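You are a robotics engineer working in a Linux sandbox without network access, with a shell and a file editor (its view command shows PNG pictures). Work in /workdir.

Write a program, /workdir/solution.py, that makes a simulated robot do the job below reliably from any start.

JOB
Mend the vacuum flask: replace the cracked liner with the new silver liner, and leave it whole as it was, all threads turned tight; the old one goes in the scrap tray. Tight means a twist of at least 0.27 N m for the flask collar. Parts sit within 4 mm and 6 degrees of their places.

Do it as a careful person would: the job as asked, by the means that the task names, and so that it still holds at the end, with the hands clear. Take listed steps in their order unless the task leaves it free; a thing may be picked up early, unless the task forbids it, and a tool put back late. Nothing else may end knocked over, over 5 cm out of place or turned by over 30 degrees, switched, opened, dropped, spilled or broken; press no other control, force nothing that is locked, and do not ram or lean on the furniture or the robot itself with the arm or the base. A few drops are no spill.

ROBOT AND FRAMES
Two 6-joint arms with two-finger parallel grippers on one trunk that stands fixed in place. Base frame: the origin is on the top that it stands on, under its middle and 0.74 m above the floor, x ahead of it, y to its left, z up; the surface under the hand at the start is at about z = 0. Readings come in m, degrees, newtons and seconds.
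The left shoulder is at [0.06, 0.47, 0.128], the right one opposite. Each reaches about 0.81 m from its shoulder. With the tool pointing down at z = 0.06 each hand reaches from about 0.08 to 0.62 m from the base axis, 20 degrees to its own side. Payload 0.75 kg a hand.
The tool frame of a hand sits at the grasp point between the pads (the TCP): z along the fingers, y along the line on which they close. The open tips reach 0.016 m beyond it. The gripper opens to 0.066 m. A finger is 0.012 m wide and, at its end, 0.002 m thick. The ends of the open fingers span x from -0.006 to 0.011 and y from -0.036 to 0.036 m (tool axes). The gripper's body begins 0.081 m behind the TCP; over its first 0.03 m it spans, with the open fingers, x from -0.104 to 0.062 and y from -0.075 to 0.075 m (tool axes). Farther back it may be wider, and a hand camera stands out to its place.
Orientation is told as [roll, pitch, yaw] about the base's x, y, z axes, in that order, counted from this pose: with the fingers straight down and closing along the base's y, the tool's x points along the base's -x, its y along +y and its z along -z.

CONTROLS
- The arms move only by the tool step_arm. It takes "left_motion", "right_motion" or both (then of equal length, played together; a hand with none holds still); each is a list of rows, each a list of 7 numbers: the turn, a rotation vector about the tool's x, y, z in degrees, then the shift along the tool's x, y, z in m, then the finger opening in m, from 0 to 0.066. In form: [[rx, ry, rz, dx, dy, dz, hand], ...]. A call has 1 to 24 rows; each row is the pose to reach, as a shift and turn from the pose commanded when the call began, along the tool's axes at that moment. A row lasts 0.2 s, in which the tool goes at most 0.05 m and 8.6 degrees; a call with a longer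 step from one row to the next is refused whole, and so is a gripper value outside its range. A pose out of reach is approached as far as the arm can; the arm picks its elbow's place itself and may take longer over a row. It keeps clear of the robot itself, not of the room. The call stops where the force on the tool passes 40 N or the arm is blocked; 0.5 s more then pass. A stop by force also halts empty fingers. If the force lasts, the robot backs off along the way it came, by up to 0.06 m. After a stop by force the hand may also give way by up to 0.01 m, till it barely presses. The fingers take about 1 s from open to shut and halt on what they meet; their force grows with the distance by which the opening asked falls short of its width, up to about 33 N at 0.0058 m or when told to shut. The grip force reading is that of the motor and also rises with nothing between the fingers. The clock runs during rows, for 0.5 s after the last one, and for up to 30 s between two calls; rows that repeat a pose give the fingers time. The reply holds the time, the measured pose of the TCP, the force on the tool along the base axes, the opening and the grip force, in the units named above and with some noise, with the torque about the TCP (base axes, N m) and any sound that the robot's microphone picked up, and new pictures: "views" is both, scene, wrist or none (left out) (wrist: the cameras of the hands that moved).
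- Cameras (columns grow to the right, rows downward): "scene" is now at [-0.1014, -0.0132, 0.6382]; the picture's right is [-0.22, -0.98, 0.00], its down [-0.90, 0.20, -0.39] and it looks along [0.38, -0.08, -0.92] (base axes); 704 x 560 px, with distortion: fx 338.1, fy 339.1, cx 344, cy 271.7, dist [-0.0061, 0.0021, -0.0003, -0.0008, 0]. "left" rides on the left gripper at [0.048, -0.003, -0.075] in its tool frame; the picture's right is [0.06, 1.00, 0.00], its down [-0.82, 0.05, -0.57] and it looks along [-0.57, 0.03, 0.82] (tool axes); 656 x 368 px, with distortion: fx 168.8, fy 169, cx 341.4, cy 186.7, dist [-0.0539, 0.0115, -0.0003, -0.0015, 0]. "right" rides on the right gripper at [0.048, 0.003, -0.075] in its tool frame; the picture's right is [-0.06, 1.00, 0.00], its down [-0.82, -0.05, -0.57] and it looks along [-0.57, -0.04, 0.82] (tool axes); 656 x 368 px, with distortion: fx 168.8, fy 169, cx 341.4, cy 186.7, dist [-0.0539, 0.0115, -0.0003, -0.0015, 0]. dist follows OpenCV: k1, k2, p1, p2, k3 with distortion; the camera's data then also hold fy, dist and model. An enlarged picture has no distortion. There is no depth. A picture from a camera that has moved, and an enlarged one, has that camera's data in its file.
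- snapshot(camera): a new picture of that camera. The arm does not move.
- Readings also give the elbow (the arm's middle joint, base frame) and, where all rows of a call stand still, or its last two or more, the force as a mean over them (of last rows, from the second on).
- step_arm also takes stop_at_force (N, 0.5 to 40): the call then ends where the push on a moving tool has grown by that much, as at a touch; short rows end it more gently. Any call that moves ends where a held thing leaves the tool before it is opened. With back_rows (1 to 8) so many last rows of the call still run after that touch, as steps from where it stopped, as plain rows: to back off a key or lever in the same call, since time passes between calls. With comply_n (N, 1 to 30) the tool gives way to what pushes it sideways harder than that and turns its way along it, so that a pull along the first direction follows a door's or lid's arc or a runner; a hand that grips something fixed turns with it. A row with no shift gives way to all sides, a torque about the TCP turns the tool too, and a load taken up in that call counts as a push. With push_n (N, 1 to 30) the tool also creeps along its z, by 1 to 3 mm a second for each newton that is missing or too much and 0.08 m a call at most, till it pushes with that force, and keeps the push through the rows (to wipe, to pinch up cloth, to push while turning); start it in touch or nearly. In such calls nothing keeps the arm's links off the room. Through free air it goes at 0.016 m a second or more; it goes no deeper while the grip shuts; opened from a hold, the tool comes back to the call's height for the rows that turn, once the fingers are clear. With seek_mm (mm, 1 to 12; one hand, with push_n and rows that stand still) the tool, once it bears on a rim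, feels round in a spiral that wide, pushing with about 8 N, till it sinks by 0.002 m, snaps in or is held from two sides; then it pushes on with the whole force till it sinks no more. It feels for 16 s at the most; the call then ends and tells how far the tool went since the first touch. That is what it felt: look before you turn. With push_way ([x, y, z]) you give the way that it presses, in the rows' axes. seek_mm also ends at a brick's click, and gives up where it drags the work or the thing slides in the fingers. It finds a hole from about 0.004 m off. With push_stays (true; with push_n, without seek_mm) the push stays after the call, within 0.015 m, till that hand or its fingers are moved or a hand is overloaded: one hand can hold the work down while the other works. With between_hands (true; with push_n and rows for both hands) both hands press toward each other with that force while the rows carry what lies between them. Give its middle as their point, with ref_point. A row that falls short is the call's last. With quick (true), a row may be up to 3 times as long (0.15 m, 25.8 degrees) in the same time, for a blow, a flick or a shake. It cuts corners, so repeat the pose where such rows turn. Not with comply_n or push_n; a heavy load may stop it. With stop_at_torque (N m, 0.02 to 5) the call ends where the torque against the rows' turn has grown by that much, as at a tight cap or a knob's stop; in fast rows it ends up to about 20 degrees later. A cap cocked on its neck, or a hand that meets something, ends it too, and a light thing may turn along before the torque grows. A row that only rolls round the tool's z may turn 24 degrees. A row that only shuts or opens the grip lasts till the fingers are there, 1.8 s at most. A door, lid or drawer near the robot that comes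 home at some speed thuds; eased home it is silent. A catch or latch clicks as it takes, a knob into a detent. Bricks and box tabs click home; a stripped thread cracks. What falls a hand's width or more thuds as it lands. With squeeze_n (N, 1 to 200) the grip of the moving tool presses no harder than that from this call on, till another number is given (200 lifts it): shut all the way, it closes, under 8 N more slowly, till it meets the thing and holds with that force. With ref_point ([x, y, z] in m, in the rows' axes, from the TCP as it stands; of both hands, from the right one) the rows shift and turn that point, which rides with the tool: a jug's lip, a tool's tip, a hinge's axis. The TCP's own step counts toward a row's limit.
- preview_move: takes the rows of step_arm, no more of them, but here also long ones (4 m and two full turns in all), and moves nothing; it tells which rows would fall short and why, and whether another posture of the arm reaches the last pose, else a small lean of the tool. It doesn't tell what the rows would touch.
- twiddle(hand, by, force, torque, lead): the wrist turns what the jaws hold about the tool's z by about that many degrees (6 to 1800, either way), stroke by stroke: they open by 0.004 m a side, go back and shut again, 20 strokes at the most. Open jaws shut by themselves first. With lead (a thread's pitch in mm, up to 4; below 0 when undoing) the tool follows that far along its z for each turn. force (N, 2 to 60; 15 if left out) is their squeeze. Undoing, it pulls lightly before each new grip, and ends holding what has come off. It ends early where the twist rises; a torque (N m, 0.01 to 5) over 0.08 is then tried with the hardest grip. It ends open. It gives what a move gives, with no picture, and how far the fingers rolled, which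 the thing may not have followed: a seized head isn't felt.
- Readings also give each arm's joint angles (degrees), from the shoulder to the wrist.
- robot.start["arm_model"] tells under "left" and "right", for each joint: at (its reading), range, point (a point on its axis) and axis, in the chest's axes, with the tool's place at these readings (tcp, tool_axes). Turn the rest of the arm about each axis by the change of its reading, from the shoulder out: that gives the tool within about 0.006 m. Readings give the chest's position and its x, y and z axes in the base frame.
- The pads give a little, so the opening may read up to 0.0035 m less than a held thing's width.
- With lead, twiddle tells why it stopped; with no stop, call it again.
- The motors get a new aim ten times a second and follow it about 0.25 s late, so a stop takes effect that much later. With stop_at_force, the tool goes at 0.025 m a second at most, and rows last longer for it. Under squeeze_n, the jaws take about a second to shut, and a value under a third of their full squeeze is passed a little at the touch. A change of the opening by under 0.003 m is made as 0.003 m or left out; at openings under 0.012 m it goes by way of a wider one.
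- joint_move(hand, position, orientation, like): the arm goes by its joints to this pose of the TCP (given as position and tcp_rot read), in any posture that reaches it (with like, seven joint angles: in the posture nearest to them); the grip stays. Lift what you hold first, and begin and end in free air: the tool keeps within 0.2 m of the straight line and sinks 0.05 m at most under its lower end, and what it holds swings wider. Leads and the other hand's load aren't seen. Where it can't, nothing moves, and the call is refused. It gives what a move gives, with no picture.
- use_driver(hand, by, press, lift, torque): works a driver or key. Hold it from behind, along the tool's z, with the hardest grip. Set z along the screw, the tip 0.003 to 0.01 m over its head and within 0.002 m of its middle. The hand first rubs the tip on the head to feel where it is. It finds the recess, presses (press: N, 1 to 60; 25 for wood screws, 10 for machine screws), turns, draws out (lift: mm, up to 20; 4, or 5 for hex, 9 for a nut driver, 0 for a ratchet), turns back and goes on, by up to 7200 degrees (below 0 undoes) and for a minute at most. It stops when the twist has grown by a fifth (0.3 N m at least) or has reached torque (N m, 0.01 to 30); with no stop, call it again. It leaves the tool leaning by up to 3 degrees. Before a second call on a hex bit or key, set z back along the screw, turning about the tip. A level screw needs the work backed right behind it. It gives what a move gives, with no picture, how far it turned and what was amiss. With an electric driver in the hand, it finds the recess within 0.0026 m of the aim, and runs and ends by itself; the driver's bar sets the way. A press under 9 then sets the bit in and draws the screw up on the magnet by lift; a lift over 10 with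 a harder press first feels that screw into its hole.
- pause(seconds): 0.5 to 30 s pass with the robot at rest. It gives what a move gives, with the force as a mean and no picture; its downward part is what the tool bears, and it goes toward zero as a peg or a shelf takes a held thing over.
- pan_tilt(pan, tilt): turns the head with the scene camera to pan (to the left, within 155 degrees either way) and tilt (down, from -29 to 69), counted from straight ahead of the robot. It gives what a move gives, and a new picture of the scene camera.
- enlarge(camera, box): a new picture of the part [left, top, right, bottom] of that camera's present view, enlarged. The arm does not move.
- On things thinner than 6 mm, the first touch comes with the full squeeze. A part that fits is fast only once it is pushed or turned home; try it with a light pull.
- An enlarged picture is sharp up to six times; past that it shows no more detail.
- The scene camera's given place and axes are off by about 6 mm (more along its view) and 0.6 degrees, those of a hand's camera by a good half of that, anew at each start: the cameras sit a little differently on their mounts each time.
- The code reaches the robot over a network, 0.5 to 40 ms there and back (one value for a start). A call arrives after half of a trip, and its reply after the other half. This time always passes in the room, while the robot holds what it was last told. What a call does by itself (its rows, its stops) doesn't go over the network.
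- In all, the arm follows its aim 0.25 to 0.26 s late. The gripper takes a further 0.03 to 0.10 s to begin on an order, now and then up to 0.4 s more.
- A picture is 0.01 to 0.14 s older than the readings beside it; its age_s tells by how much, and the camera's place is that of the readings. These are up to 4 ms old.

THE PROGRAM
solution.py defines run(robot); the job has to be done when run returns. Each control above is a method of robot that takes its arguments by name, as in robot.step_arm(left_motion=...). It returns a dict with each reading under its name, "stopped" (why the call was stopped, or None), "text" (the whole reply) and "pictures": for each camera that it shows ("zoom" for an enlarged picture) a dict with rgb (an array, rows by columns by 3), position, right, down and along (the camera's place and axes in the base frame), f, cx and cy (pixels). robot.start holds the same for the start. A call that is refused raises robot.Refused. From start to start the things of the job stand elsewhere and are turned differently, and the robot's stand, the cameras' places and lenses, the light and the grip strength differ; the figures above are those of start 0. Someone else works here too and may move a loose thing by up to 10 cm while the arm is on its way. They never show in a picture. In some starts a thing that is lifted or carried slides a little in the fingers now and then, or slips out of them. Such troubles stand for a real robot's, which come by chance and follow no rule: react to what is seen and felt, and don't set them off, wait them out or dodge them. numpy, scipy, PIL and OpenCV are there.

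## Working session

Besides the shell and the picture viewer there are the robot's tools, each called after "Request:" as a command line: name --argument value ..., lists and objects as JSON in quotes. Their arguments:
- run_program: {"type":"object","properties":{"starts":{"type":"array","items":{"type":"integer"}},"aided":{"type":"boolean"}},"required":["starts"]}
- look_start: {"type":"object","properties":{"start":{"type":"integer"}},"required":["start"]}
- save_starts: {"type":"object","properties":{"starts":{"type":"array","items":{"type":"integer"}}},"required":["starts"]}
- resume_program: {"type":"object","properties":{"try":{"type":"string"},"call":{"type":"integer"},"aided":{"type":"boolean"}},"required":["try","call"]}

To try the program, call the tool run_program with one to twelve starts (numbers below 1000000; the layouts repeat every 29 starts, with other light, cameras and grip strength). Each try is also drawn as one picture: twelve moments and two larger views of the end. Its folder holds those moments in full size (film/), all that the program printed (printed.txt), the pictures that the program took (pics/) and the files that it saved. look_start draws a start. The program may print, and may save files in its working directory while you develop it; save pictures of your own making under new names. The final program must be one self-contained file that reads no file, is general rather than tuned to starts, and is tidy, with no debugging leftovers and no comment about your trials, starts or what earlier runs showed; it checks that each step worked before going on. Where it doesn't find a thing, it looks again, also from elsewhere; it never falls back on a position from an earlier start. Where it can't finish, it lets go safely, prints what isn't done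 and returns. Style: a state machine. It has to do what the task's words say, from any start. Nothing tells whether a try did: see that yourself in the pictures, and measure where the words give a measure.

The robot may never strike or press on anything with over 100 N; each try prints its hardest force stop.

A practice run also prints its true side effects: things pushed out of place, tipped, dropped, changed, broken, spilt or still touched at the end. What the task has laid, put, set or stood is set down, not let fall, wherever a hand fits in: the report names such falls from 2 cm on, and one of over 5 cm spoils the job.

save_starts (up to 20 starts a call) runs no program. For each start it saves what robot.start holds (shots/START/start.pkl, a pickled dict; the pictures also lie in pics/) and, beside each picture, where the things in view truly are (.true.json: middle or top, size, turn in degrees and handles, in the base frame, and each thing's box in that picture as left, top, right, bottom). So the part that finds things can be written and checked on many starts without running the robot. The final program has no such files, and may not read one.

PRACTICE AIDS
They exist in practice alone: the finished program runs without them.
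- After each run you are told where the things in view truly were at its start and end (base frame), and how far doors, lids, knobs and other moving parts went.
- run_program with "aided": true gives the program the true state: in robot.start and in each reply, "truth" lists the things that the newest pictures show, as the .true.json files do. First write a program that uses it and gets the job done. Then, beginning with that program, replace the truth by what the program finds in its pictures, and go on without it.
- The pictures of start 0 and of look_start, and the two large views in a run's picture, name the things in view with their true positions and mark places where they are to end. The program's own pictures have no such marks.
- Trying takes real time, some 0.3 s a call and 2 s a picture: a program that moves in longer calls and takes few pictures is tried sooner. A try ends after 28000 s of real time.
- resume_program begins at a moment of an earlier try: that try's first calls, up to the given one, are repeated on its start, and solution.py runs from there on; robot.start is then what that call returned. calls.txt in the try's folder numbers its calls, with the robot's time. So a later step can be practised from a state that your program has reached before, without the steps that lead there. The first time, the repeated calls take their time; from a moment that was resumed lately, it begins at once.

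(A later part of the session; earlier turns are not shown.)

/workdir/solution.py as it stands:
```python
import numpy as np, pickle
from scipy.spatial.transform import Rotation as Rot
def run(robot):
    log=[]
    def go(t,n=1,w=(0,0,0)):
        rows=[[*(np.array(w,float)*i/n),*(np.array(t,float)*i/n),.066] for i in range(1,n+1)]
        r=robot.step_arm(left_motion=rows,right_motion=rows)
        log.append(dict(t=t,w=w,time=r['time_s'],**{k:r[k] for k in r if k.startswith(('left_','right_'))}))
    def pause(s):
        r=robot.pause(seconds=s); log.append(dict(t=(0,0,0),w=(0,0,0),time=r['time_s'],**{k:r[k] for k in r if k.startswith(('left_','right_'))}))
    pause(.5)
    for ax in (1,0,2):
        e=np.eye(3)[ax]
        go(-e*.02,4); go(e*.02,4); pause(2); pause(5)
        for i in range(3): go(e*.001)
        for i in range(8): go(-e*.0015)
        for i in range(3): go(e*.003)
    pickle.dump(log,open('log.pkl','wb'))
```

View /workdir/dev/a.png

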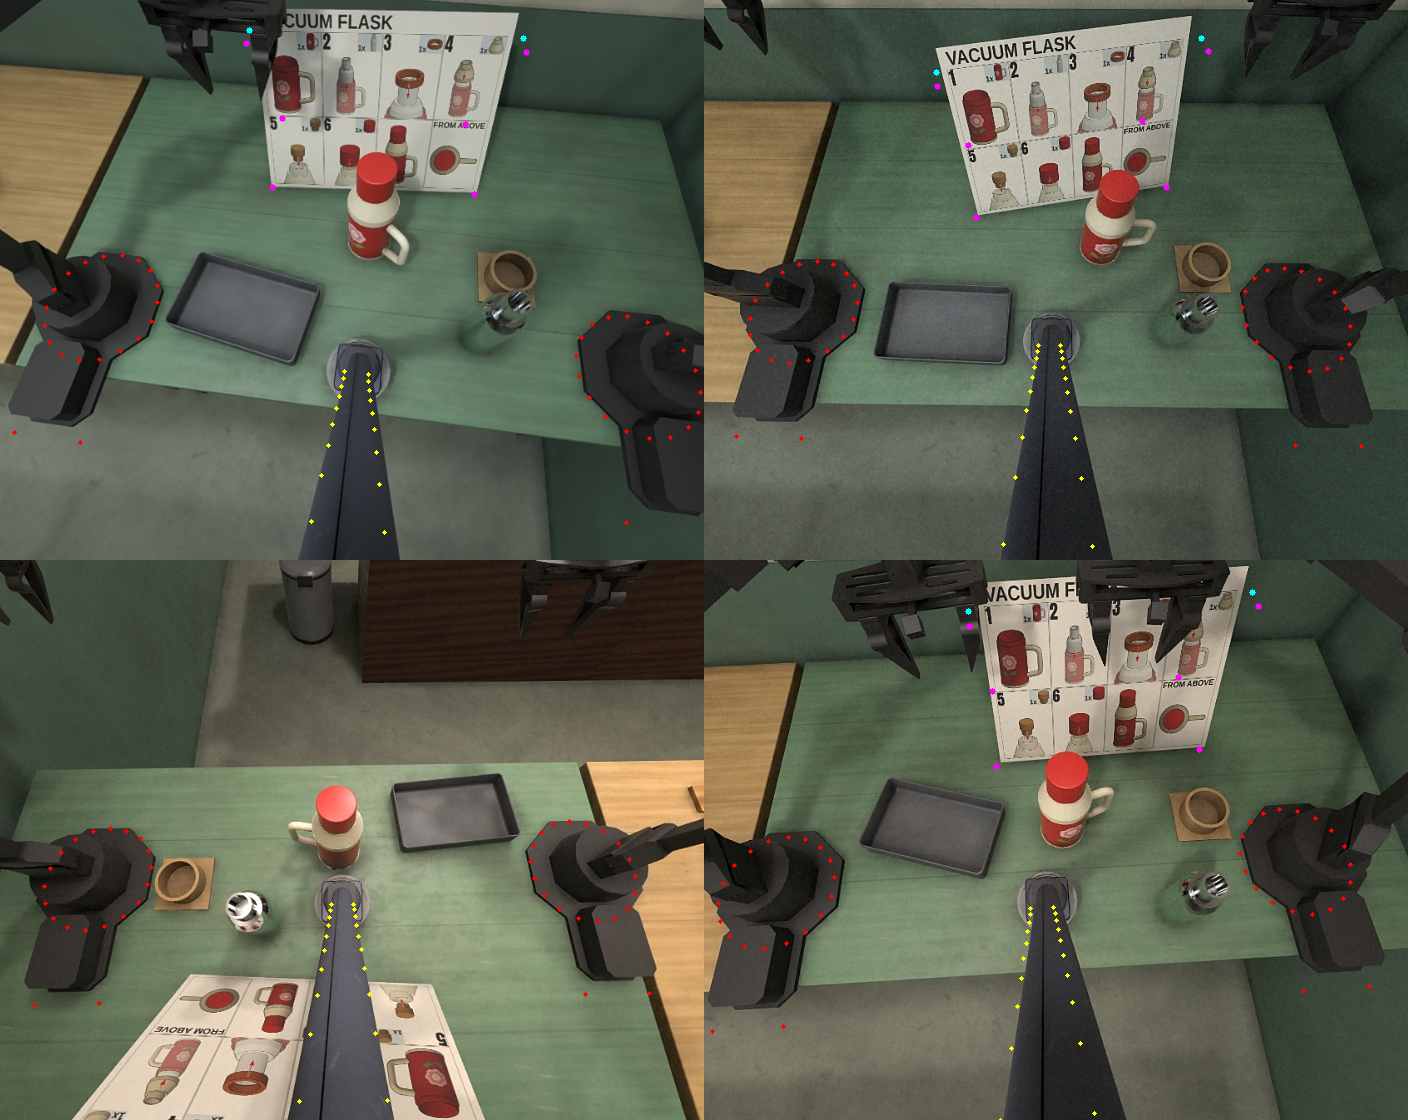

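```bash
cd /workdir; ls; ls src dev; wc -l src/*
```

```text
dev
pics
runs
shots
solution.py
src
start0
dev:
a.png
b.png
base.py
bundle.py
dims.pkl
m0.png
m12.png
m18.png
m6.png
mk.sh
mont.py
t1.py
t2.py
t3.py
vt.py

src:
00_head.py
10_geometry.py
20_vision.py
25_fingers.py
30_parts.py
   14 src/00_head.py
   76 src/10_geometry.py
  277 src/20_vision.py
   34 src/25_fingers.py
   25 src/30_parts.py
  426 total
```

```bash
cd /workdir; cat src/*.py; cat dev/vt.py; cat dev/mk.sh
```

```text
"""Mend a vacuum flask: swap its cracked liner for the new one and build it up again.

One arm (the worker, on the side away from the scrap tray) handles the parts from above;
the other (the steadier) holds the casing by its handle.  The arms' readings are only
roughly true, so every grasp and every fit is aimed by matching the outlines of the round
parts in the pictures.  Lengths are in metres and angles in degrees.
"""
from collections import namedtuple

import cv2
import numpy as np
from scipy import ndimage
from scipy.spatial.transform import Rotation


# --------------------------------------------------------------------------------------
# Geometry
# --------------------------------------------------------------------------------------

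UP = np.array([0.0, 0.0, 1.0])
FINGERS_DOWN = np.diag([-1.0, 1.0, -1.0])


def norm(v):
    return float(np.linalg.norm(v))


def unit(v):
    v = np.asarray(v, float)
    return v / np.maximum(np.linalg.norm(v, axis=-1, keepdims=True), 1e-12)


def turn(rotvec):
    """Rotation matrix of a rotation vector in degrees."""
    return Rotation.from_rotvec(np.asarray(rotvec, float), degrees=True).as_matrix()


def rotvec_of(matrix):
    return Rotation.from_matrix(matrix).as_rotvec(degrees=True)


def wrap(angle):
    return (angle + 180.0) % 360.0 - 180.0


def bearing(v):
    return float(np.degrees(np.arctan2(v[1], v[0])))


def heading(angle):
    a = np.radians(angle)
    return np.array([np.cos(a), np.sin(a), 0.0])


def at_height(p, z):
    return np.array([p[0], p[1], z], float)


def angle_between(a, b):
    return float(np.degrees(np.arctan2(norm(np.cross(a, b)), np.dot(a, b))))


def swing(a, b):
    """The shortest rotation that takes direction a to direction b."""
    return turn(unit(np.cross(a, b)) * angle_between(a, b))


def across(v, axis):
    """The part of v that is square to the axis."""
    return v - axis * np.dot(v, axis)


def tool_axes(yaw, lean=0.0):
    """Tool axes with the fingers leaning from straight down toward the bearing yaw."""
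    return turn(UP * yaw) @ turn([0, -lean, 0]) @ FINGERS_DOWN


class Pose(namedtuple("Pose", "foot axis")):
    """Place of a round part: the middle of its underside and the way its axis points."""

    def at(self, height):
        return self.foot + self.axis * height

    def raised(self, height):
        return Pose(self.at(height), self.axis)

    @property
    def tilt(self):
        return angle_between(self.axis, UP)


# --------------------------------------------------------------------------------------
# Pictures and the outlines of round parts
# --------------------------------------------------------------------------------------

# Ranges of log(red / green) and of log(blue / green), and the least brightness.
COLOURS = {
    "red": ((0.42, 4.0), (-0.38, 0.40), 22),
    "cream": ((-0.12, 0.20), (-0.36, 0.0), 50),
    "cork": ((0.12, 0.42), (-0.65, -0.25), 28),
    "orange": ((0.42, 1.0), (-0.90, -0.36), 28),
    "tarnish": ((-0.08, 0.55), (-0.60, -0.12), 20),
}


def chroma(rgb):
    logs = np.log(rgb + 4.0)
    return np.stack([logs[..., 0] - logs[..., 1], logs[..., 2] - logs[..., 1]], -1)


class View:
    """A picture together with the camera that took it."""

    def __init__(self, picture, shift=(0.0, 0.0, 0.0)):
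        self.rgb = np.asarray(picture["rgb"], np.float32)
        self.height, self.width = self.rgb.shape[:2]
        self.origin = np.asarray(picture["position"], float) + shift
        u, _, vt = np.linalg.svd(np.array([picture[k] for k in ("right", "down", "along")], float))
        self.axes = u @ vt
        self.f = np.array([picture["f"], picture.get("fy", picture["f"])], float)
        self.centre = np.array([picture["cx"], picture["cy"]], float)
        self.dist = np.asarray(picture.get("dist", np.zeros(5)), float)
        self.cast = np.zeros(2)
        self._blurred = {}

    def depth(self, points):
        return (np.asarray(points) - self.origin) @ self.axes[2]

    def project(self, points):
        c = (np.asarray(points) - self.origin) @ self.axes.T
        z = np.maximum(c[..., 2], 1e-3)
        x, y = c[..., 0] / z, c[..., 1] / z
        k1, k2, p1, p2, k3 = self.dist
        r2 = np.minimum(x * x + y * y, 9.0)
        radial = 1 + r2 * (k1 + r2 * (k2 + r2 * k3))
        xd = x * radial + 2 * p1 * x * y + p2 * (r2 + 2 * x * x)
        yd = y * radial + p1 * (r2 + 2 * y * y) + 2 * p2 * x * y
        return np.stack([xd, yd], -1) * self.f + self.centre

    def rays(self, pixels):
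        pixels = np.asarray(pixels, float)
        flat = ((pixels - self.centre) / self.f).reshape(-1, 1, 2)
        flat = cv2.undistortPoints(flat, np.eye(3), self.dist).reshape(pixels.shape)
        return unit(np.concatenate([flat, np.ones(flat.shape[:-1] + (1,))], -1) @ self.axes)

    def on_level(self, pixels, z):
        """Where the pixels' rays meet the level plane at height z."""
        rays = self.rays(pixels)
        return self.origin + rays * ((z - self.origin[2]) / np.minimum(rays[..., 2:], -1e-3))

    def shows(self, pixels, margin=0.0):
        u, v = pixels[..., 0], pixels[..., 1]
        return (u >= margin) & (v >= margin) & (u <= self.width - 1 - margin) & (v <= self.height - 1 - margin)

    def blurred(self, sigma):
        sigma = round(float(sigma), 1)
        if sigma not in self._blurred:
            self._blurred[sigma] = cv2.GaussianBlur(self.rgb, (0, 0), sigma)
        return self._blurred[sigma]

    def sample(self, pixels, sigma=1.0):
        return sample(self.blurred(sigma), pixels)

    def likeness(self, rgb, colour):
        """How well colours match a named one, from 0 to 1; the black gripper matches none."""
        if colour is None:
            return np.ones(rgb.shape[:-1])
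        reds, blues, least = COLOURS[colour]
        c = chroma(rgb) - self.cast
        miss = np.hypot(c[..., 0] - np.clip(c[..., 0], *reds), c[..., 1] - np.clip(c[..., 1], *blues))
        return np.clip((rgb.max(-1) / least - 0.7) / 0.5, 0, 1) * np.exp(-(miss / 0.08) ** 2)


def sample(image, pixels):
    """Bilinear look-up of an array of pixel positions of any shape."""
    flat = np.asarray(pixels, np.float32).reshape(-1, 2)
    padded = np.resize(flat, (len(flat) // 1024 + 1, 1024, 2))
    values = cv2.remap(image, padded, None, cv2.INTER_LINEAR, borderMode=cv2.BORDER_REPLICATE)
    return values.reshape((-1,) + image.shape[2:])[:len(flat)].reshape(np.shape(pixels)[:-1] + image.shape[2:])


class Shape:
    """A solid of revolution.

    Each piece is (colour, section), the section being a polygon of (radius, height) corners
    that runs anticlockwise.  A corner with a third number is an edge seen in pictures and
    the number is its weight; the sides of upright walls are found from the view.
    """
    CELL = 0.0004

    def __init__(self, *pieces):
        self.pieces = pieces
        corners = np.array([c[:2] for _, section in pieces for c in section])
        self.radius, self.top = corners.max(0)
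        self.bottom = corners[:, 1].min()
        grid = np.zeros((int((self.top - self.bottom) / self.CELL) + 5, int(self.radius / self.CELL) + 5), np.uint8)
        for _, section in pieces:
            polygon = (np.array([c[:2] for c in section]) - [0, self.bottom]) / self.CELL + [0, 2]
            cv2.fillPoly(grid, [np.round(polygon * 16).astype(np.int32)], 1, shift=4)
        self.solid = cv2.erode(grid, np.ones((3, 3), np.uint8)) > 0

    def raised(self, height):
        return Shape(*[(colour, [(c[0], c[1] + height, *c[2:]) for c in section]) for colour, section in self.pieces])

    def __add__(self, other):
        return Shape(*self.pieces, *other.pieces)

    def hides(self, points, eye):
        """Whether the solid lies between the points and the eye (all in its own frame)."""
        way = unit(eye - points)
        steps = np.concatenate([np.arange(0.001, 0.02, 0.0007), np.arange(0.02, 0.3, 0.0015)])
        trail = points[:, None] + way[:, None] * steps[:, None]
        col = np.round(np.hypot(trail[..., 0], trail[..., 1]) / self.CELL).astype(int)
        row = np.round((trail[..., 2] - self.bottom) / self.CELL).astype(int) + 2
        rows, cols = self.solid.shape
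        return self.solid[np.clip(row, 0, rows - 1), np.minimum(col, cols - 1)].any(1)

    def outline(self, eye, spacing):
        """Visible edge points with their tangents, outward ways, weights and colours."""
        found = []
        for colour, section in self.pieces:
            for i, corner in enumerate(section):
                before, here, after = (np.array(section[(i + k) % len(section)][:2]) for k in (-1, 0, 1))
                if len(corner) > 2:
                    found.append((*self._rim(before, here, after, eye, spacing, corner[2]), colour))
                if after[1] - here[1] > 0.002 and min(here[0], after[0]) > 0:
                    found.append((*self._sides(here, after, eye, spacing), colour))
        points, tangents, outward, weights = (np.concatenate([f[k] for f in found]) for k in range(4))
        colours = np.concatenate([[f[4]] * len(f[0]) for f in found])
        keep = weights > 0
        keep[keep] = ~self.hides(points[keep] + outward[keep] * 0.0004, eye)
        return points[keep], tangents[keep], outward[keep], weights[keep], colours[keep]

    @staticmethod
    def _rim(before, here, after, eye, spacing, weight):
        a = np.linspace(0, 2 * np.pi, max(16, int(2 * np.pi * here[0] / spacing)), endpoint=False)
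        radial = np.stack([np.cos(a), np.sin(a), 0 * a], -1)
        points = radial * here[0] + UP * here[1]
        normals = [radial * d[1] - UP * d[0] for d in (unit(here - before), unit(after - here))]
        facing = [np.sum(n * (eye - points), -1) > 0 for n in normals]
        crease = np.where(facing[0] & facing[1], 0.35, 1.0) * (facing[0] | facing[1])
        return points, np.cross(UP, radial), unit(normals[0] + normals[1]), weight * crease

    @staticmethod
    def _sides(low, high, eye, spacing):
        slope = unit(high - low)
        cosine = (low[0] + (eye[2] - low[1]) * slope[0] / slope[1]) / max(np.hypot(eye[0], eye[1]), 1e-6)
        count = max(1, int(norm(high - low) / spacing)) if abs(cosine) < 0.98 else 0
        a = np.arctan2(eye[1], eye[0]) + np.repeat([-1, 1], count) * np.arccos(np.clip(cosine, -1, 1))
        radial = np.stack([np.cos(a), np.sin(a), 0 * a], -1)
        along = low + (high - low) * (np.tile(np.arange(count), 2)[:, None] + 0.5) / max(count, 1)
        return (radial * along[:, :1] + UP * along[:, 1:], radial * slope[0] + UP * slope[1],
                radial * slope[1] - UP * slope[0], np.ones(len(a)))


Outline = namedtuple("Outline", "points pixels normals weights colours")
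Fit = namedtuple("Fit", "pose support scatter spread")


def outline_in(view, shape, pose, blockers=(), spacing=0.002):
    """The outline of a shape as a view would show it, less what other shapes hide."""
    frame = swing(UP, pose.axis)
    points, tangents, outward, weights, colours = shape.outline((view.origin - pose.foot) @ frame, spacing)
    points, tangents, outward = points @ frame.T + pose.foot, tangents @ frame.T, outward @ frame.T
    pixels = view.project(points)
    along = unit(view.project(points + tangents * 1e-4) - pixels)
    normals = along[:, ::-1] * [1, -1]
    normals *= np.where(np.sum(normals * (view.project(points + outward * 1e-4) - pixels), -1) < 0, -1, 1)[:, None]
    keep = view.shows(pixels, 4) & (view.depth(points) > 0.02)
    for other, place in blockers:
        frame = swing(UP, place.axis)
        keep &= ~other.hides((points - outward * 0.001 - place.foot) @ frame, (view.origin - place.foot) @ frame)
    return Outline(points[keep], pixels[keep], normals[keep], weights[keep], colours[keep])


def edge_strength(view, inner, outer, colours):
    """How much a step from the inner to the outer colour looks like a part's edge."""
    step = np.log(inner + 10.0) - np.log(outer + 10.0)
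    grey = step.mean(-1)
    contrast = np.sqrt(grey ** 2 + 2.0 * np.sum((step - grey[..., None]) ** 2, -1))
    strength = contrast / (contrast + 0.2)
    for colour in set(colours):
        rows = colours == colour
        strength[rows] *= view.likeness(inner[rows], colour)
    return strength


def slide_to_match(view, shape, pose, reach, blockers=()):
    """Shift a pose square to the line of sight, by up to reach, to where its outline matches best."""
    line = outline_in(view, shape, pose, blockers, spacing=shape.radius / 7)
    if len(line.points) < 8:
        return pose
    middle = line.points.mean(0)
    step = max(reach / 22, 0.0007)
    sight = unit(middle - view.origin)
    side = unit(across(view.axes[0], sight))
    grid = np.arange(-reach, reach + step / 2, step)
    shifts = (grid[:, None, None] * side + grid[:, None] * np.cross(sight, side)).reshape(-1, 3)
    pixels = view.project(line.points[:, None] + shifts)
    gap = max(1.5, 0.9 * step * view.f[0] / view.depth(middle))
    inner, outer = (view.sample(pixels + line.normals[:, None] * gap * s, gap / 2) for s in (-1, 1))
    score = line.weights @ (edge_strength(view, inner, outer, line.colours) * view.shows(pixels))
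    score *= 1 - 0.15 * np.sum(shifts ** 2, -1) / reach ** 2
    return Pose(pose.foot + shifts[np.argmax(score)], pose.axis)


def find_edges(view, line, span, blur):
    """For each outline point, the offset along its normal to the best edge, and its strength."""
    offsets = np.arange(-np.ceil(span) - 1, np.ceil(span) + 1.25, 0.5)
    along = line.normals[:, ::-1] * [1, -1]

    def strip(shift):
        pixels = line.pixels[:, None] + line.normals[:, None] * (offsets + shift)[:, None]
        return sum(view.sample(pixels + along[:, None] * s * blur, blur * 0.7) for s in (-1.5, 0, 1.5)) / 3

    slope = np.linalg.norm(strip(-0.75) - strip(0.75), axis=-1)
    peaks = (slope[:, 1:-1] >= slope[:, :-2]) & (slope[:, 1:-1] > slope[:, 2:])
    strength = edge_strength(view, strip(-2.2 * blur), strip(2.2 * blur), line.colours)[:, 1:-1]
    strength *= peaks * slope[:, 1:-1] / np.maximum(ndimage.maximum_filter1d(slope, int(8 * blur) | 1)[:, 1:-1], 1e-6)
    best = np.argmax(strength * np.exp(-0.5 * (offsets[1:-1] / span) ** 2), 1)
    rows = np.arange(len(best))
    left, mid, right = (slope[rows, best + k] for k in range(3))
    nudge = np.clip(0.5 * (left - right) / np.minimum(left - 2 * mid + right, -1e-6), -0.5, 0.5)
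    return offsets[best + 1] + 0.5 * nudge, strength[rows, best]


def fit_shape(view, shape, guess, reach=0.0, lean=3.0, rise=0.02, blockers=()):
    """Fit a shape's pose to a picture.

    The guess may be off by reach sideways, by about lean degrees in tilt and by about rise
    along its axis.  support tells which share of the outline found an edge.
    """
    pose = slide_to_match(view, shape, guess, reach, blockers) if reach else guess
    sides = swing(UP, guess.axis)[:, :2].T
    failed = Fit(guess, 0.0, np.inf, np.full(5, np.inf))
    for window in (0.004, 0.003, 0.002, 0.0015, 0.001, 0.0007, 0.0007):
        line = outline_in(view, shape, pose, blockers, spacing=min(0.002, shape.radius / 14))
        if len(line.points) < 12:
            return failed
        pivot = pose.at(np.mean((line.points - pose.foot) @ pose.axis))
        scale = view.f[0] / view.depth(pivot)
        span = max(window * scale, 1.5)
        offsets, strength = find_edges(view, line, span, max(1.0, 0.00022 * scale))
        moves = [np.broadcast_to(d, line.points.shape) for d in (*sides, guess.axis)]
        moves += [np.cross(d, line.points - pivot) for d in sides]
        slopes = np.stack([np.sum((view.project(line.points + m * 1e-4) - line.pixels) * line.normals, -1) / 1e-4
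                           for m in moves], -1)
        prior = np.diag(1 / np.array([0.03, 0.03, rise, np.radians(lean), np.radians(lean)]) ** 2)
        strayed = np.concatenate([np.array([*sides, guess.axis]) @ (pose.foot - guess.foot),
                                  sides @ np.cross(guess.axis, pose.axis)])
        noise = max(0.0006 * scale, 1.0)
        change = np.zeros(5)
        for limit in (1.5, 1.0, 0.7, 0.5):
            misses = offsets - slopes @ change
            near = np.maximum(1 - (misses / max(limit * span, 1.5)) ** 2, 0) ** 2
            weights = line.weights * strength * near / noise ** 2
            information = slopes.T @ (slopes * weights[:, None]) + prior
            change = np.linalg.solve(information, slopes.T @ (weights * offsets) - prior @ strayed)
        rotation = turn(np.degrees(change[3:] @ sides))
        foot = pivot + rotation @ (pose.foot - pivot) + change[:2] @ sides + change[2] * guess.axis
        pose = Pose(foot, rotation @ pose.axis)
    if weights.sum() <= 0:
        return failed
    support = np.sum(line.weights * (strength > 0.25) * (near > 0.2)) / line.weights.sum()
    scatter = np.sqrt(np.sum(weights * misses ** 2) / weights.sum()) / scale
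    return Fit(pose, float(support), float(scatter), np.sqrt(np.diag(np.linalg.inv(information))))

def climb(score, start, steps, count, rounds):
    """Maximise score over ever finer grids; the first has count steps to each side of start."""
    best, steps = np.array(start, float), np.array(steps, float)
    for level in range(rounds):
        marks = [np.arange(-n, n + 1) for n in np.broadcast_to(count if level == 0 else 2, len(best))]
        trials = best + np.stack(np.meshgrid(*marks), -1).reshape(-1, len(best)) * steps
        values = np.concatenate([score(part, level) for part in np.array_split(trials, len(trials) // 3000 + 1)])
        best, steps = trials[np.argmax(values)], steps / 2
    return best, float(values.max())


# Outline of a fingertip as the hand camera sees it: tool axes, y counted from the pad's face.
FINGERTIP = np.array([[11.7, 4.6, 4.0], [8.4, 1.4, 16.0], [8.4, 0.0, 16.0], [-1.5, 0.0, 16.0], [-3.4, 0.0, 4.0]]) / 1000


def find_camera_offset(view, position, axes, gap):
    """Where the hand camera sits off its stated place (tool axes), and how clearly the fingertips show it."""
    corners = np.array([(FINGERTIP + [0, gap / 2, 0]) * [1, side, 1] for side in (1, -1)]) @ axes.T + position
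    shares = np.linspace(0.15, 0.85, 7)[:, None]
    starts, ends = corners[:, :-1, None], corners[:, 1:, None]
    points = (starts + (ends - starts) * shares).reshape(-1, 3)
    along = unit(view.project(ends) - view.project(starts))
    outward = along[..., ::-1] * [-1, 1] * np.array([1, -1])[:, None, None, None]
    outward = np.repeat(outward.reshape(-1, 2), len(shares), 0)

    def score(offsets, level):
        width = max(5.0 / 2 ** level, 1.2)
        pixels = view.project(points - (offsets @ axes.T)[:, None])
        inner, outer = (view.sample(pixels + outward * width * s, width * 0.7)[..., 1] for s in (-1, 1))
        return np.mean(np.clip((outer - inner) / (outer + inner + 10), -0.1, 0.2), -1)

    return climb(score, np.zeros(3), [0.001, 0.001, 0.002], (9, 8, 6), 5)



# --------------------------------------------------------------------------------------
# The flask's parts
# --------------------------------------------------------------------------------------

def in_mm(colour, *corners):
    return colour, [(c[0] / 1000, c[1] / 1000, *c[2:]) for c in corners]


def liner_shape(colour):
    return Shape(in_mm(colour, (0, 0), (22, 0, 1), (29.1, 3.6, 1), (32, 14), (32, 117), (30.2, 130), (24.6, 142, 1),
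                       (18, 142), (18, 176, 1), (14.3, 176, 1), (14.3, 146), (0, 146)))


CASING = Shape(in_mm("cream", (0, 0), (41, 0, 1), (41, 6, 0.5), (0, 6)),
               in_mm("red", (0, 6), (40.1, 6), (40.1, 123, 1), (36.6, 123), (36.6, 135, 1), (35, 135, 1),
                     (35, 12), (0, 12)))
COLLAR = Shape(in_mm("cream", (38, 0), (41.7, 0, 1), (41.7, 14, 1), (30, 47.3, 1), (24.3, 47.3), (24.3, 67, 1),
                     (19.2, 67, 1), (19.2, 44), (26.5, 44), (38, 12)))
CUP = Shape(in_mm("red", (25.5, 0), (28.8, 0, 1), (28.8, 46.4, 1), (0, 47), (0, 44), (25.5, 44)))
CORK = Shape(in_mm("cork", (0, 0), (12, 0, 1), (13.5, 16), (17.5, 16, 1), (17.5, 35, 1), (0, 36)))
SEAL = Shape(in_mm("orange", (19, 0, 1), (26, 0, 1), (26, 12, 1), (19, 12, 1)))
OLD_LINER = liner_shape("tarnish")
NEW_LINER = liner_shape(None)

import glob,json,pickle,sys,time
exec(''.join(open(f).read() for f in sorted(glob.glob('/workdir/src/*.py'))))
from PIL import Image
np.set_printoptions(precision=4,suppress=True,linewidth=170)
def load(f):
    f=f if f.startswith('/') else '/workdir/'+f
    p=json.load(open(f[:-4]+'.json')); p['rgb']=np.array(Image.open(f).convert('RGB')); return p
def draw(view,items,sc=2,gain=1.0):
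    im=np.clip(cv2.resize(view.rgb,None,fx=sc,fy=sc,interpolation=cv2.INTER_CUBIC)*gain,0,255).astype(np.uint8)
    for k,(shape,pose) in enumerate(items):
        l=outline_in(view,shape,pose,[x for j,x in enumerate(items) if j!=k])
        for p,w in zip(l.pixels,l.weights): cv2.circle(im,tuple(np.round(((p+0.5)*sc-0.5)*16).astype(int)),16,(0,255,255) if w>0.5 else (255,255,0),-1,cv2.LINE_AA,4)
    return im
def sheet(ims,cols,out='/workdir/dev/a.png',w=None):
    if w: ims=[cv2.resize(i,(w,int(i.shape[0]*w/i.shape[1])),interpolation=cv2.INTER_AREA) for i in ims]
    W=max(i.shape[1] for i in ims); rows=[ims[i:i+cols] for i in range(0,len(ims),cols)]; H=[max(i.shape[0] for i in r) for r in rows]
    M=np.zeros((sum(H),W*min(cols,len(ims)),3),np.uint8); y=0
    for r,h in zip(rows,H):
        for j,i in enumerate(r): M[y:y+i.shape[0],j*W:j*W+i.shape[1]]=i
        y+=h
    Image.fromarray(M).save(out)
def fs(f): return f"foot {f.pose.foot*1000} ax {np.degrees(f.pose.axis[:2])} sup {f.support:.2f} sc {f.scatter*1000:.2f} sd {f.spread[:3]*1000} {np.degrees(f.spread[3:])}"
#!/bin/bash
# usage: mk.sh < experiment   -> solution.py = base + experiment
cat /workdir/dev/base.py - > /workdir/solution.py
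```

```bash
cd /workdir; cat dev/base.py; ls runs; ls start0/pics; cat start0/pics/000_scene.json; cat shots/0/pics/000_scene.true.json
```

```text
import numpy as np, cv2, json
from scipy.spatial.transform import Rotation as Rot
np.set_printoptions(precision=4,suppress=True,linewidth=170)
R0=np.diag([-1.,1,-1])
def rpy2R(r): return Rot.from_euler('xyz',r,degrees=True).as_matrix()@R0
def R2rpy(R): return Rot.from_matrix(R@R0).as_euler('xyz',degrees=True)
def Rz(a): return Rot.from_euler('z',a,degrees=True).as_matrix()
def toolR(az,tilt,flip=False):
    """fingers lean toward azimuth az by tilt from straight down"""
    R=Rz(az)@Rot.from_euler('y',-tilt,degrees=True).as_matrix()@R0
    return R@Rz(180) if flip else R
class D:
    def __init__(s,robot):
        s.r=robot; s.last=robot.start; s.gap={h:min(0.066,robot.start[h+'_finger_gap']) for h in('left','right')}; s.n=0; s.v=False
    def call(s,name,**k):
        r=getattr(s.r,name)(**k); s.n+=1
        if 'left_position' in r: s.last=r
        return r
    def pose(s,h): return np.array(s.last[h+'_position']),rpy2R(s.last[h+'_tcp_rot'])
    def show(s,h,tag=''):
        l=s.last
        print(f"[{s.n}] {tag} t={l['time_s']} p={l[h+'_position']} r={l[h+'_tcp_rot']} F={l[h+'_ft_force']} M={l[h+'_moment']} gap={l[h+'_finger_gap']} gf={l[h+'_gripper_force']} stop={l['stopped']}")
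    def extra(s,r=None):
        r=r or s.last
        print('   >>',' | '.join(x for x in r['text'].split('\n') if not x.startswith(('left_','right_','chest','head','time_s')) and 'joints allow' not in x))
    def rel(s,h,dp=(0,0,0),dR=None,gap=None,step=0.02,ang=6,hold=0,n=None,**k):
        """dp, dR in base axes"""
        p,R=s.pose(h)
        if gap is not None: s.gap[h]=gap
        t=R.T@np.array(dp,float); w=np.zeros(3) if dR is None else R.T@Rot.from_matrix(dR).as_rotvec(degrees=True)
        n=n or int(max(1,np.ceil(np.linalg.norm(t)/step),np.ceil(np.linalg.norm(w)/ang)))
        rows=[[*(w*i/n),*(t*i/n),s.gap[h]] for i in list(range(1,n+1))+[n]*hold]
        return s.call('step_arm',**{h+'_motion':[[float(x) for x in r] for r in rows]},**k)
    def move(s,h,p,R=None,gap=None,step=0.025,ang=7,it=2,tol=0.001,**k):
        p=np.array(p,float)
        if R is None: R=s.pose(h)[1]
        j=0
        while j<it:
            p0,Ra=s.pose(h); dp=p-p0; rv=Rot.from_matrix(R@Ra.T).as_rotvec(degrees=True)
            if j and np.linalg.norm(dp)<tol and np.linalg.norm(rv)<0.5: break
            n=max(np.linalg.norm(dp)/step,np.linalg.norm(rv)/ang); f=min(1,22/max(n,1e-6))
            r=s.rel(h,dp*f,Rot.from_rotvec(rv*f,degrees=True).as_matrix(),gap,step,ang,**k)
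            if s.v: s.show(h,'  mv')
            if r['stopped']: s.show(h,'STOP'); s.extra(); break
            if f==1: j+=1
    def grip(s,h,gap,**k): return s.rel(h,gap=gap,**k)
    def truth(s,r,names=None):
        for t in r.get('truth') or []:
            if t['name'] in('leaflet','scrap','scrap tray','liner holder') and not names: continue
            if names and t['name'] not in names: continue
            print('      T',t['name'],t.get('centre'),'sz',t.get('size'),'yaw',t.get('yaw'),'tilt',t.get('tilt'),t.get('foot_top_z'),{k:v for k,v in t.items() if k not in('name','centre','size','yaw','tilt','foot_top_z','box','handles')} or '')
        return {t['name']:t for t in r.get('truth') or []}
    def zoom(s,p,half=0.12,cam='scene'):
        if not hasattr(s,'cam'): s.cam=(s.r.start.get('pictures') or {}).get('scene') or s.call('snapshot',camera='scene')['pictures']['scene']
        c=s.cam
        d=np.array(p)-c['position']; z=d@c['along']; u=c['cx']+c['f']*(d@c['right'])/z; v=c['cy']+c['f']*(d@c['down'])/z; w=c['f']*half/z
        return s.call('enlarge',camera=cam,box=[int(u-w*1.25),int(v-w),int(u+w*1.25),int(v+w)])
def boot(robot,gaps):
    d=D.__new__(D); d.r=robot; d.n=0; d.v=False
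    d.last=robot.pause(seconds=0.5); d.gap=gaps
    return d
def roll(d,h,by,dz=0,step=20,**k):
    n=int(np.ceil(abs(by)/step))
    rows=[[0,0,by*i/n,0,0,dz*i/n,d.gap[h]] for i in range(1,n+1)]
    return d.call('step_arm',**{h+'_motion':rows},**k)
002_start1
003_start0
004_start0
005_start0
006_start0
007_start0
008_start0
009_start0
010_start0
011_start0
012_start0
013_start0
014_start0
015_start0
016_start0
017_start0
017_start12
017_start9
018_start0
018_start12
018_start9
019_start0
020_start0
021_start0
022_start0
023_start0
024_start0
025_start0
026_start0
027_start1
027_start12
027_start16
027_start17
027_start2
027_start8
028_start0
028_start9
000_left.json
000_left.png
000_right.json
000_right.png
000_scene.json
000_scene.png
{"position": [-0.1014, -0.0132, 0.6382], "right": [-0.2204, -0.9754, 0.0], "down": [-0.9001, 0.2033, -0.3854], "along": [0.376, -0.0849, -0.9227], "f": 338.1, "cx": 344.0, "cy": 271.7, "fy": 339.1, "dist": [-0.0061, 0.0021, -0.0003, -0.0008, 0], "model": "radial", "age_s": 0.101}{"time_s": 0.0, "things": [{"name": "flask casing", "centre": [0.126, -0.126, 0.068], "size": [0.132, 0.082, 0.135], "yaw": -105.0, "tilt": 0, "foot_top_z": [0.0, 0.135], "handles": [[0.111, -0.181, 0.075]], "box": [341, 254, 415, 298]}, {"name": "new silver liner", "centre": [0.0, -0.33, 0.088], "size": [0.064, 0.064, 0.176], "yaw": 3.0, "tilt": 0, "foot_top_z": [0.0, 0.176], "box": [477, 275, 553, 333]}, {"name": "flask collar", "centre": [0.133, -0.102, 0.157], "size": [0.085, 0.083, 0.067], "yaw": -105.0, "tilt": 0, "foot_top_z": [0.123, 0.19], "box": [341, 234, 391, 277]}, {"name": "flask cup", "centre": [0.133, -0.102, 0.194], "size": [0.059, 0.058, 0.047], "yaw": -105.0, "tilt": 0, "foot_top_z": [0.17, 0.217], "box": [348, 208, 389, 257]}, {"name": "scrap",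 "top": [0.128, 0.231, 0.004], "size": [0.224, 0.134], "yaw": -60.0}, {"name": "leaflet", "centre": [0.348, -0.162, 0.133], "size": [0.42, 0.193, 0.265], "yaw": -99.0, "tilt": 0, "foot_top_z": [0.0, 0.265], "box": [239, 54, 498, 230]}, {"name": "liner holder", "centre": [0.102, -0.3, 0.02], "size": [0.1, 0.1, 0.04], "yaw": -90.0, "tilt": 0, "foot_top_z": [0.0, 0.04], "box": [428, 247, 491, 301]}]}
```

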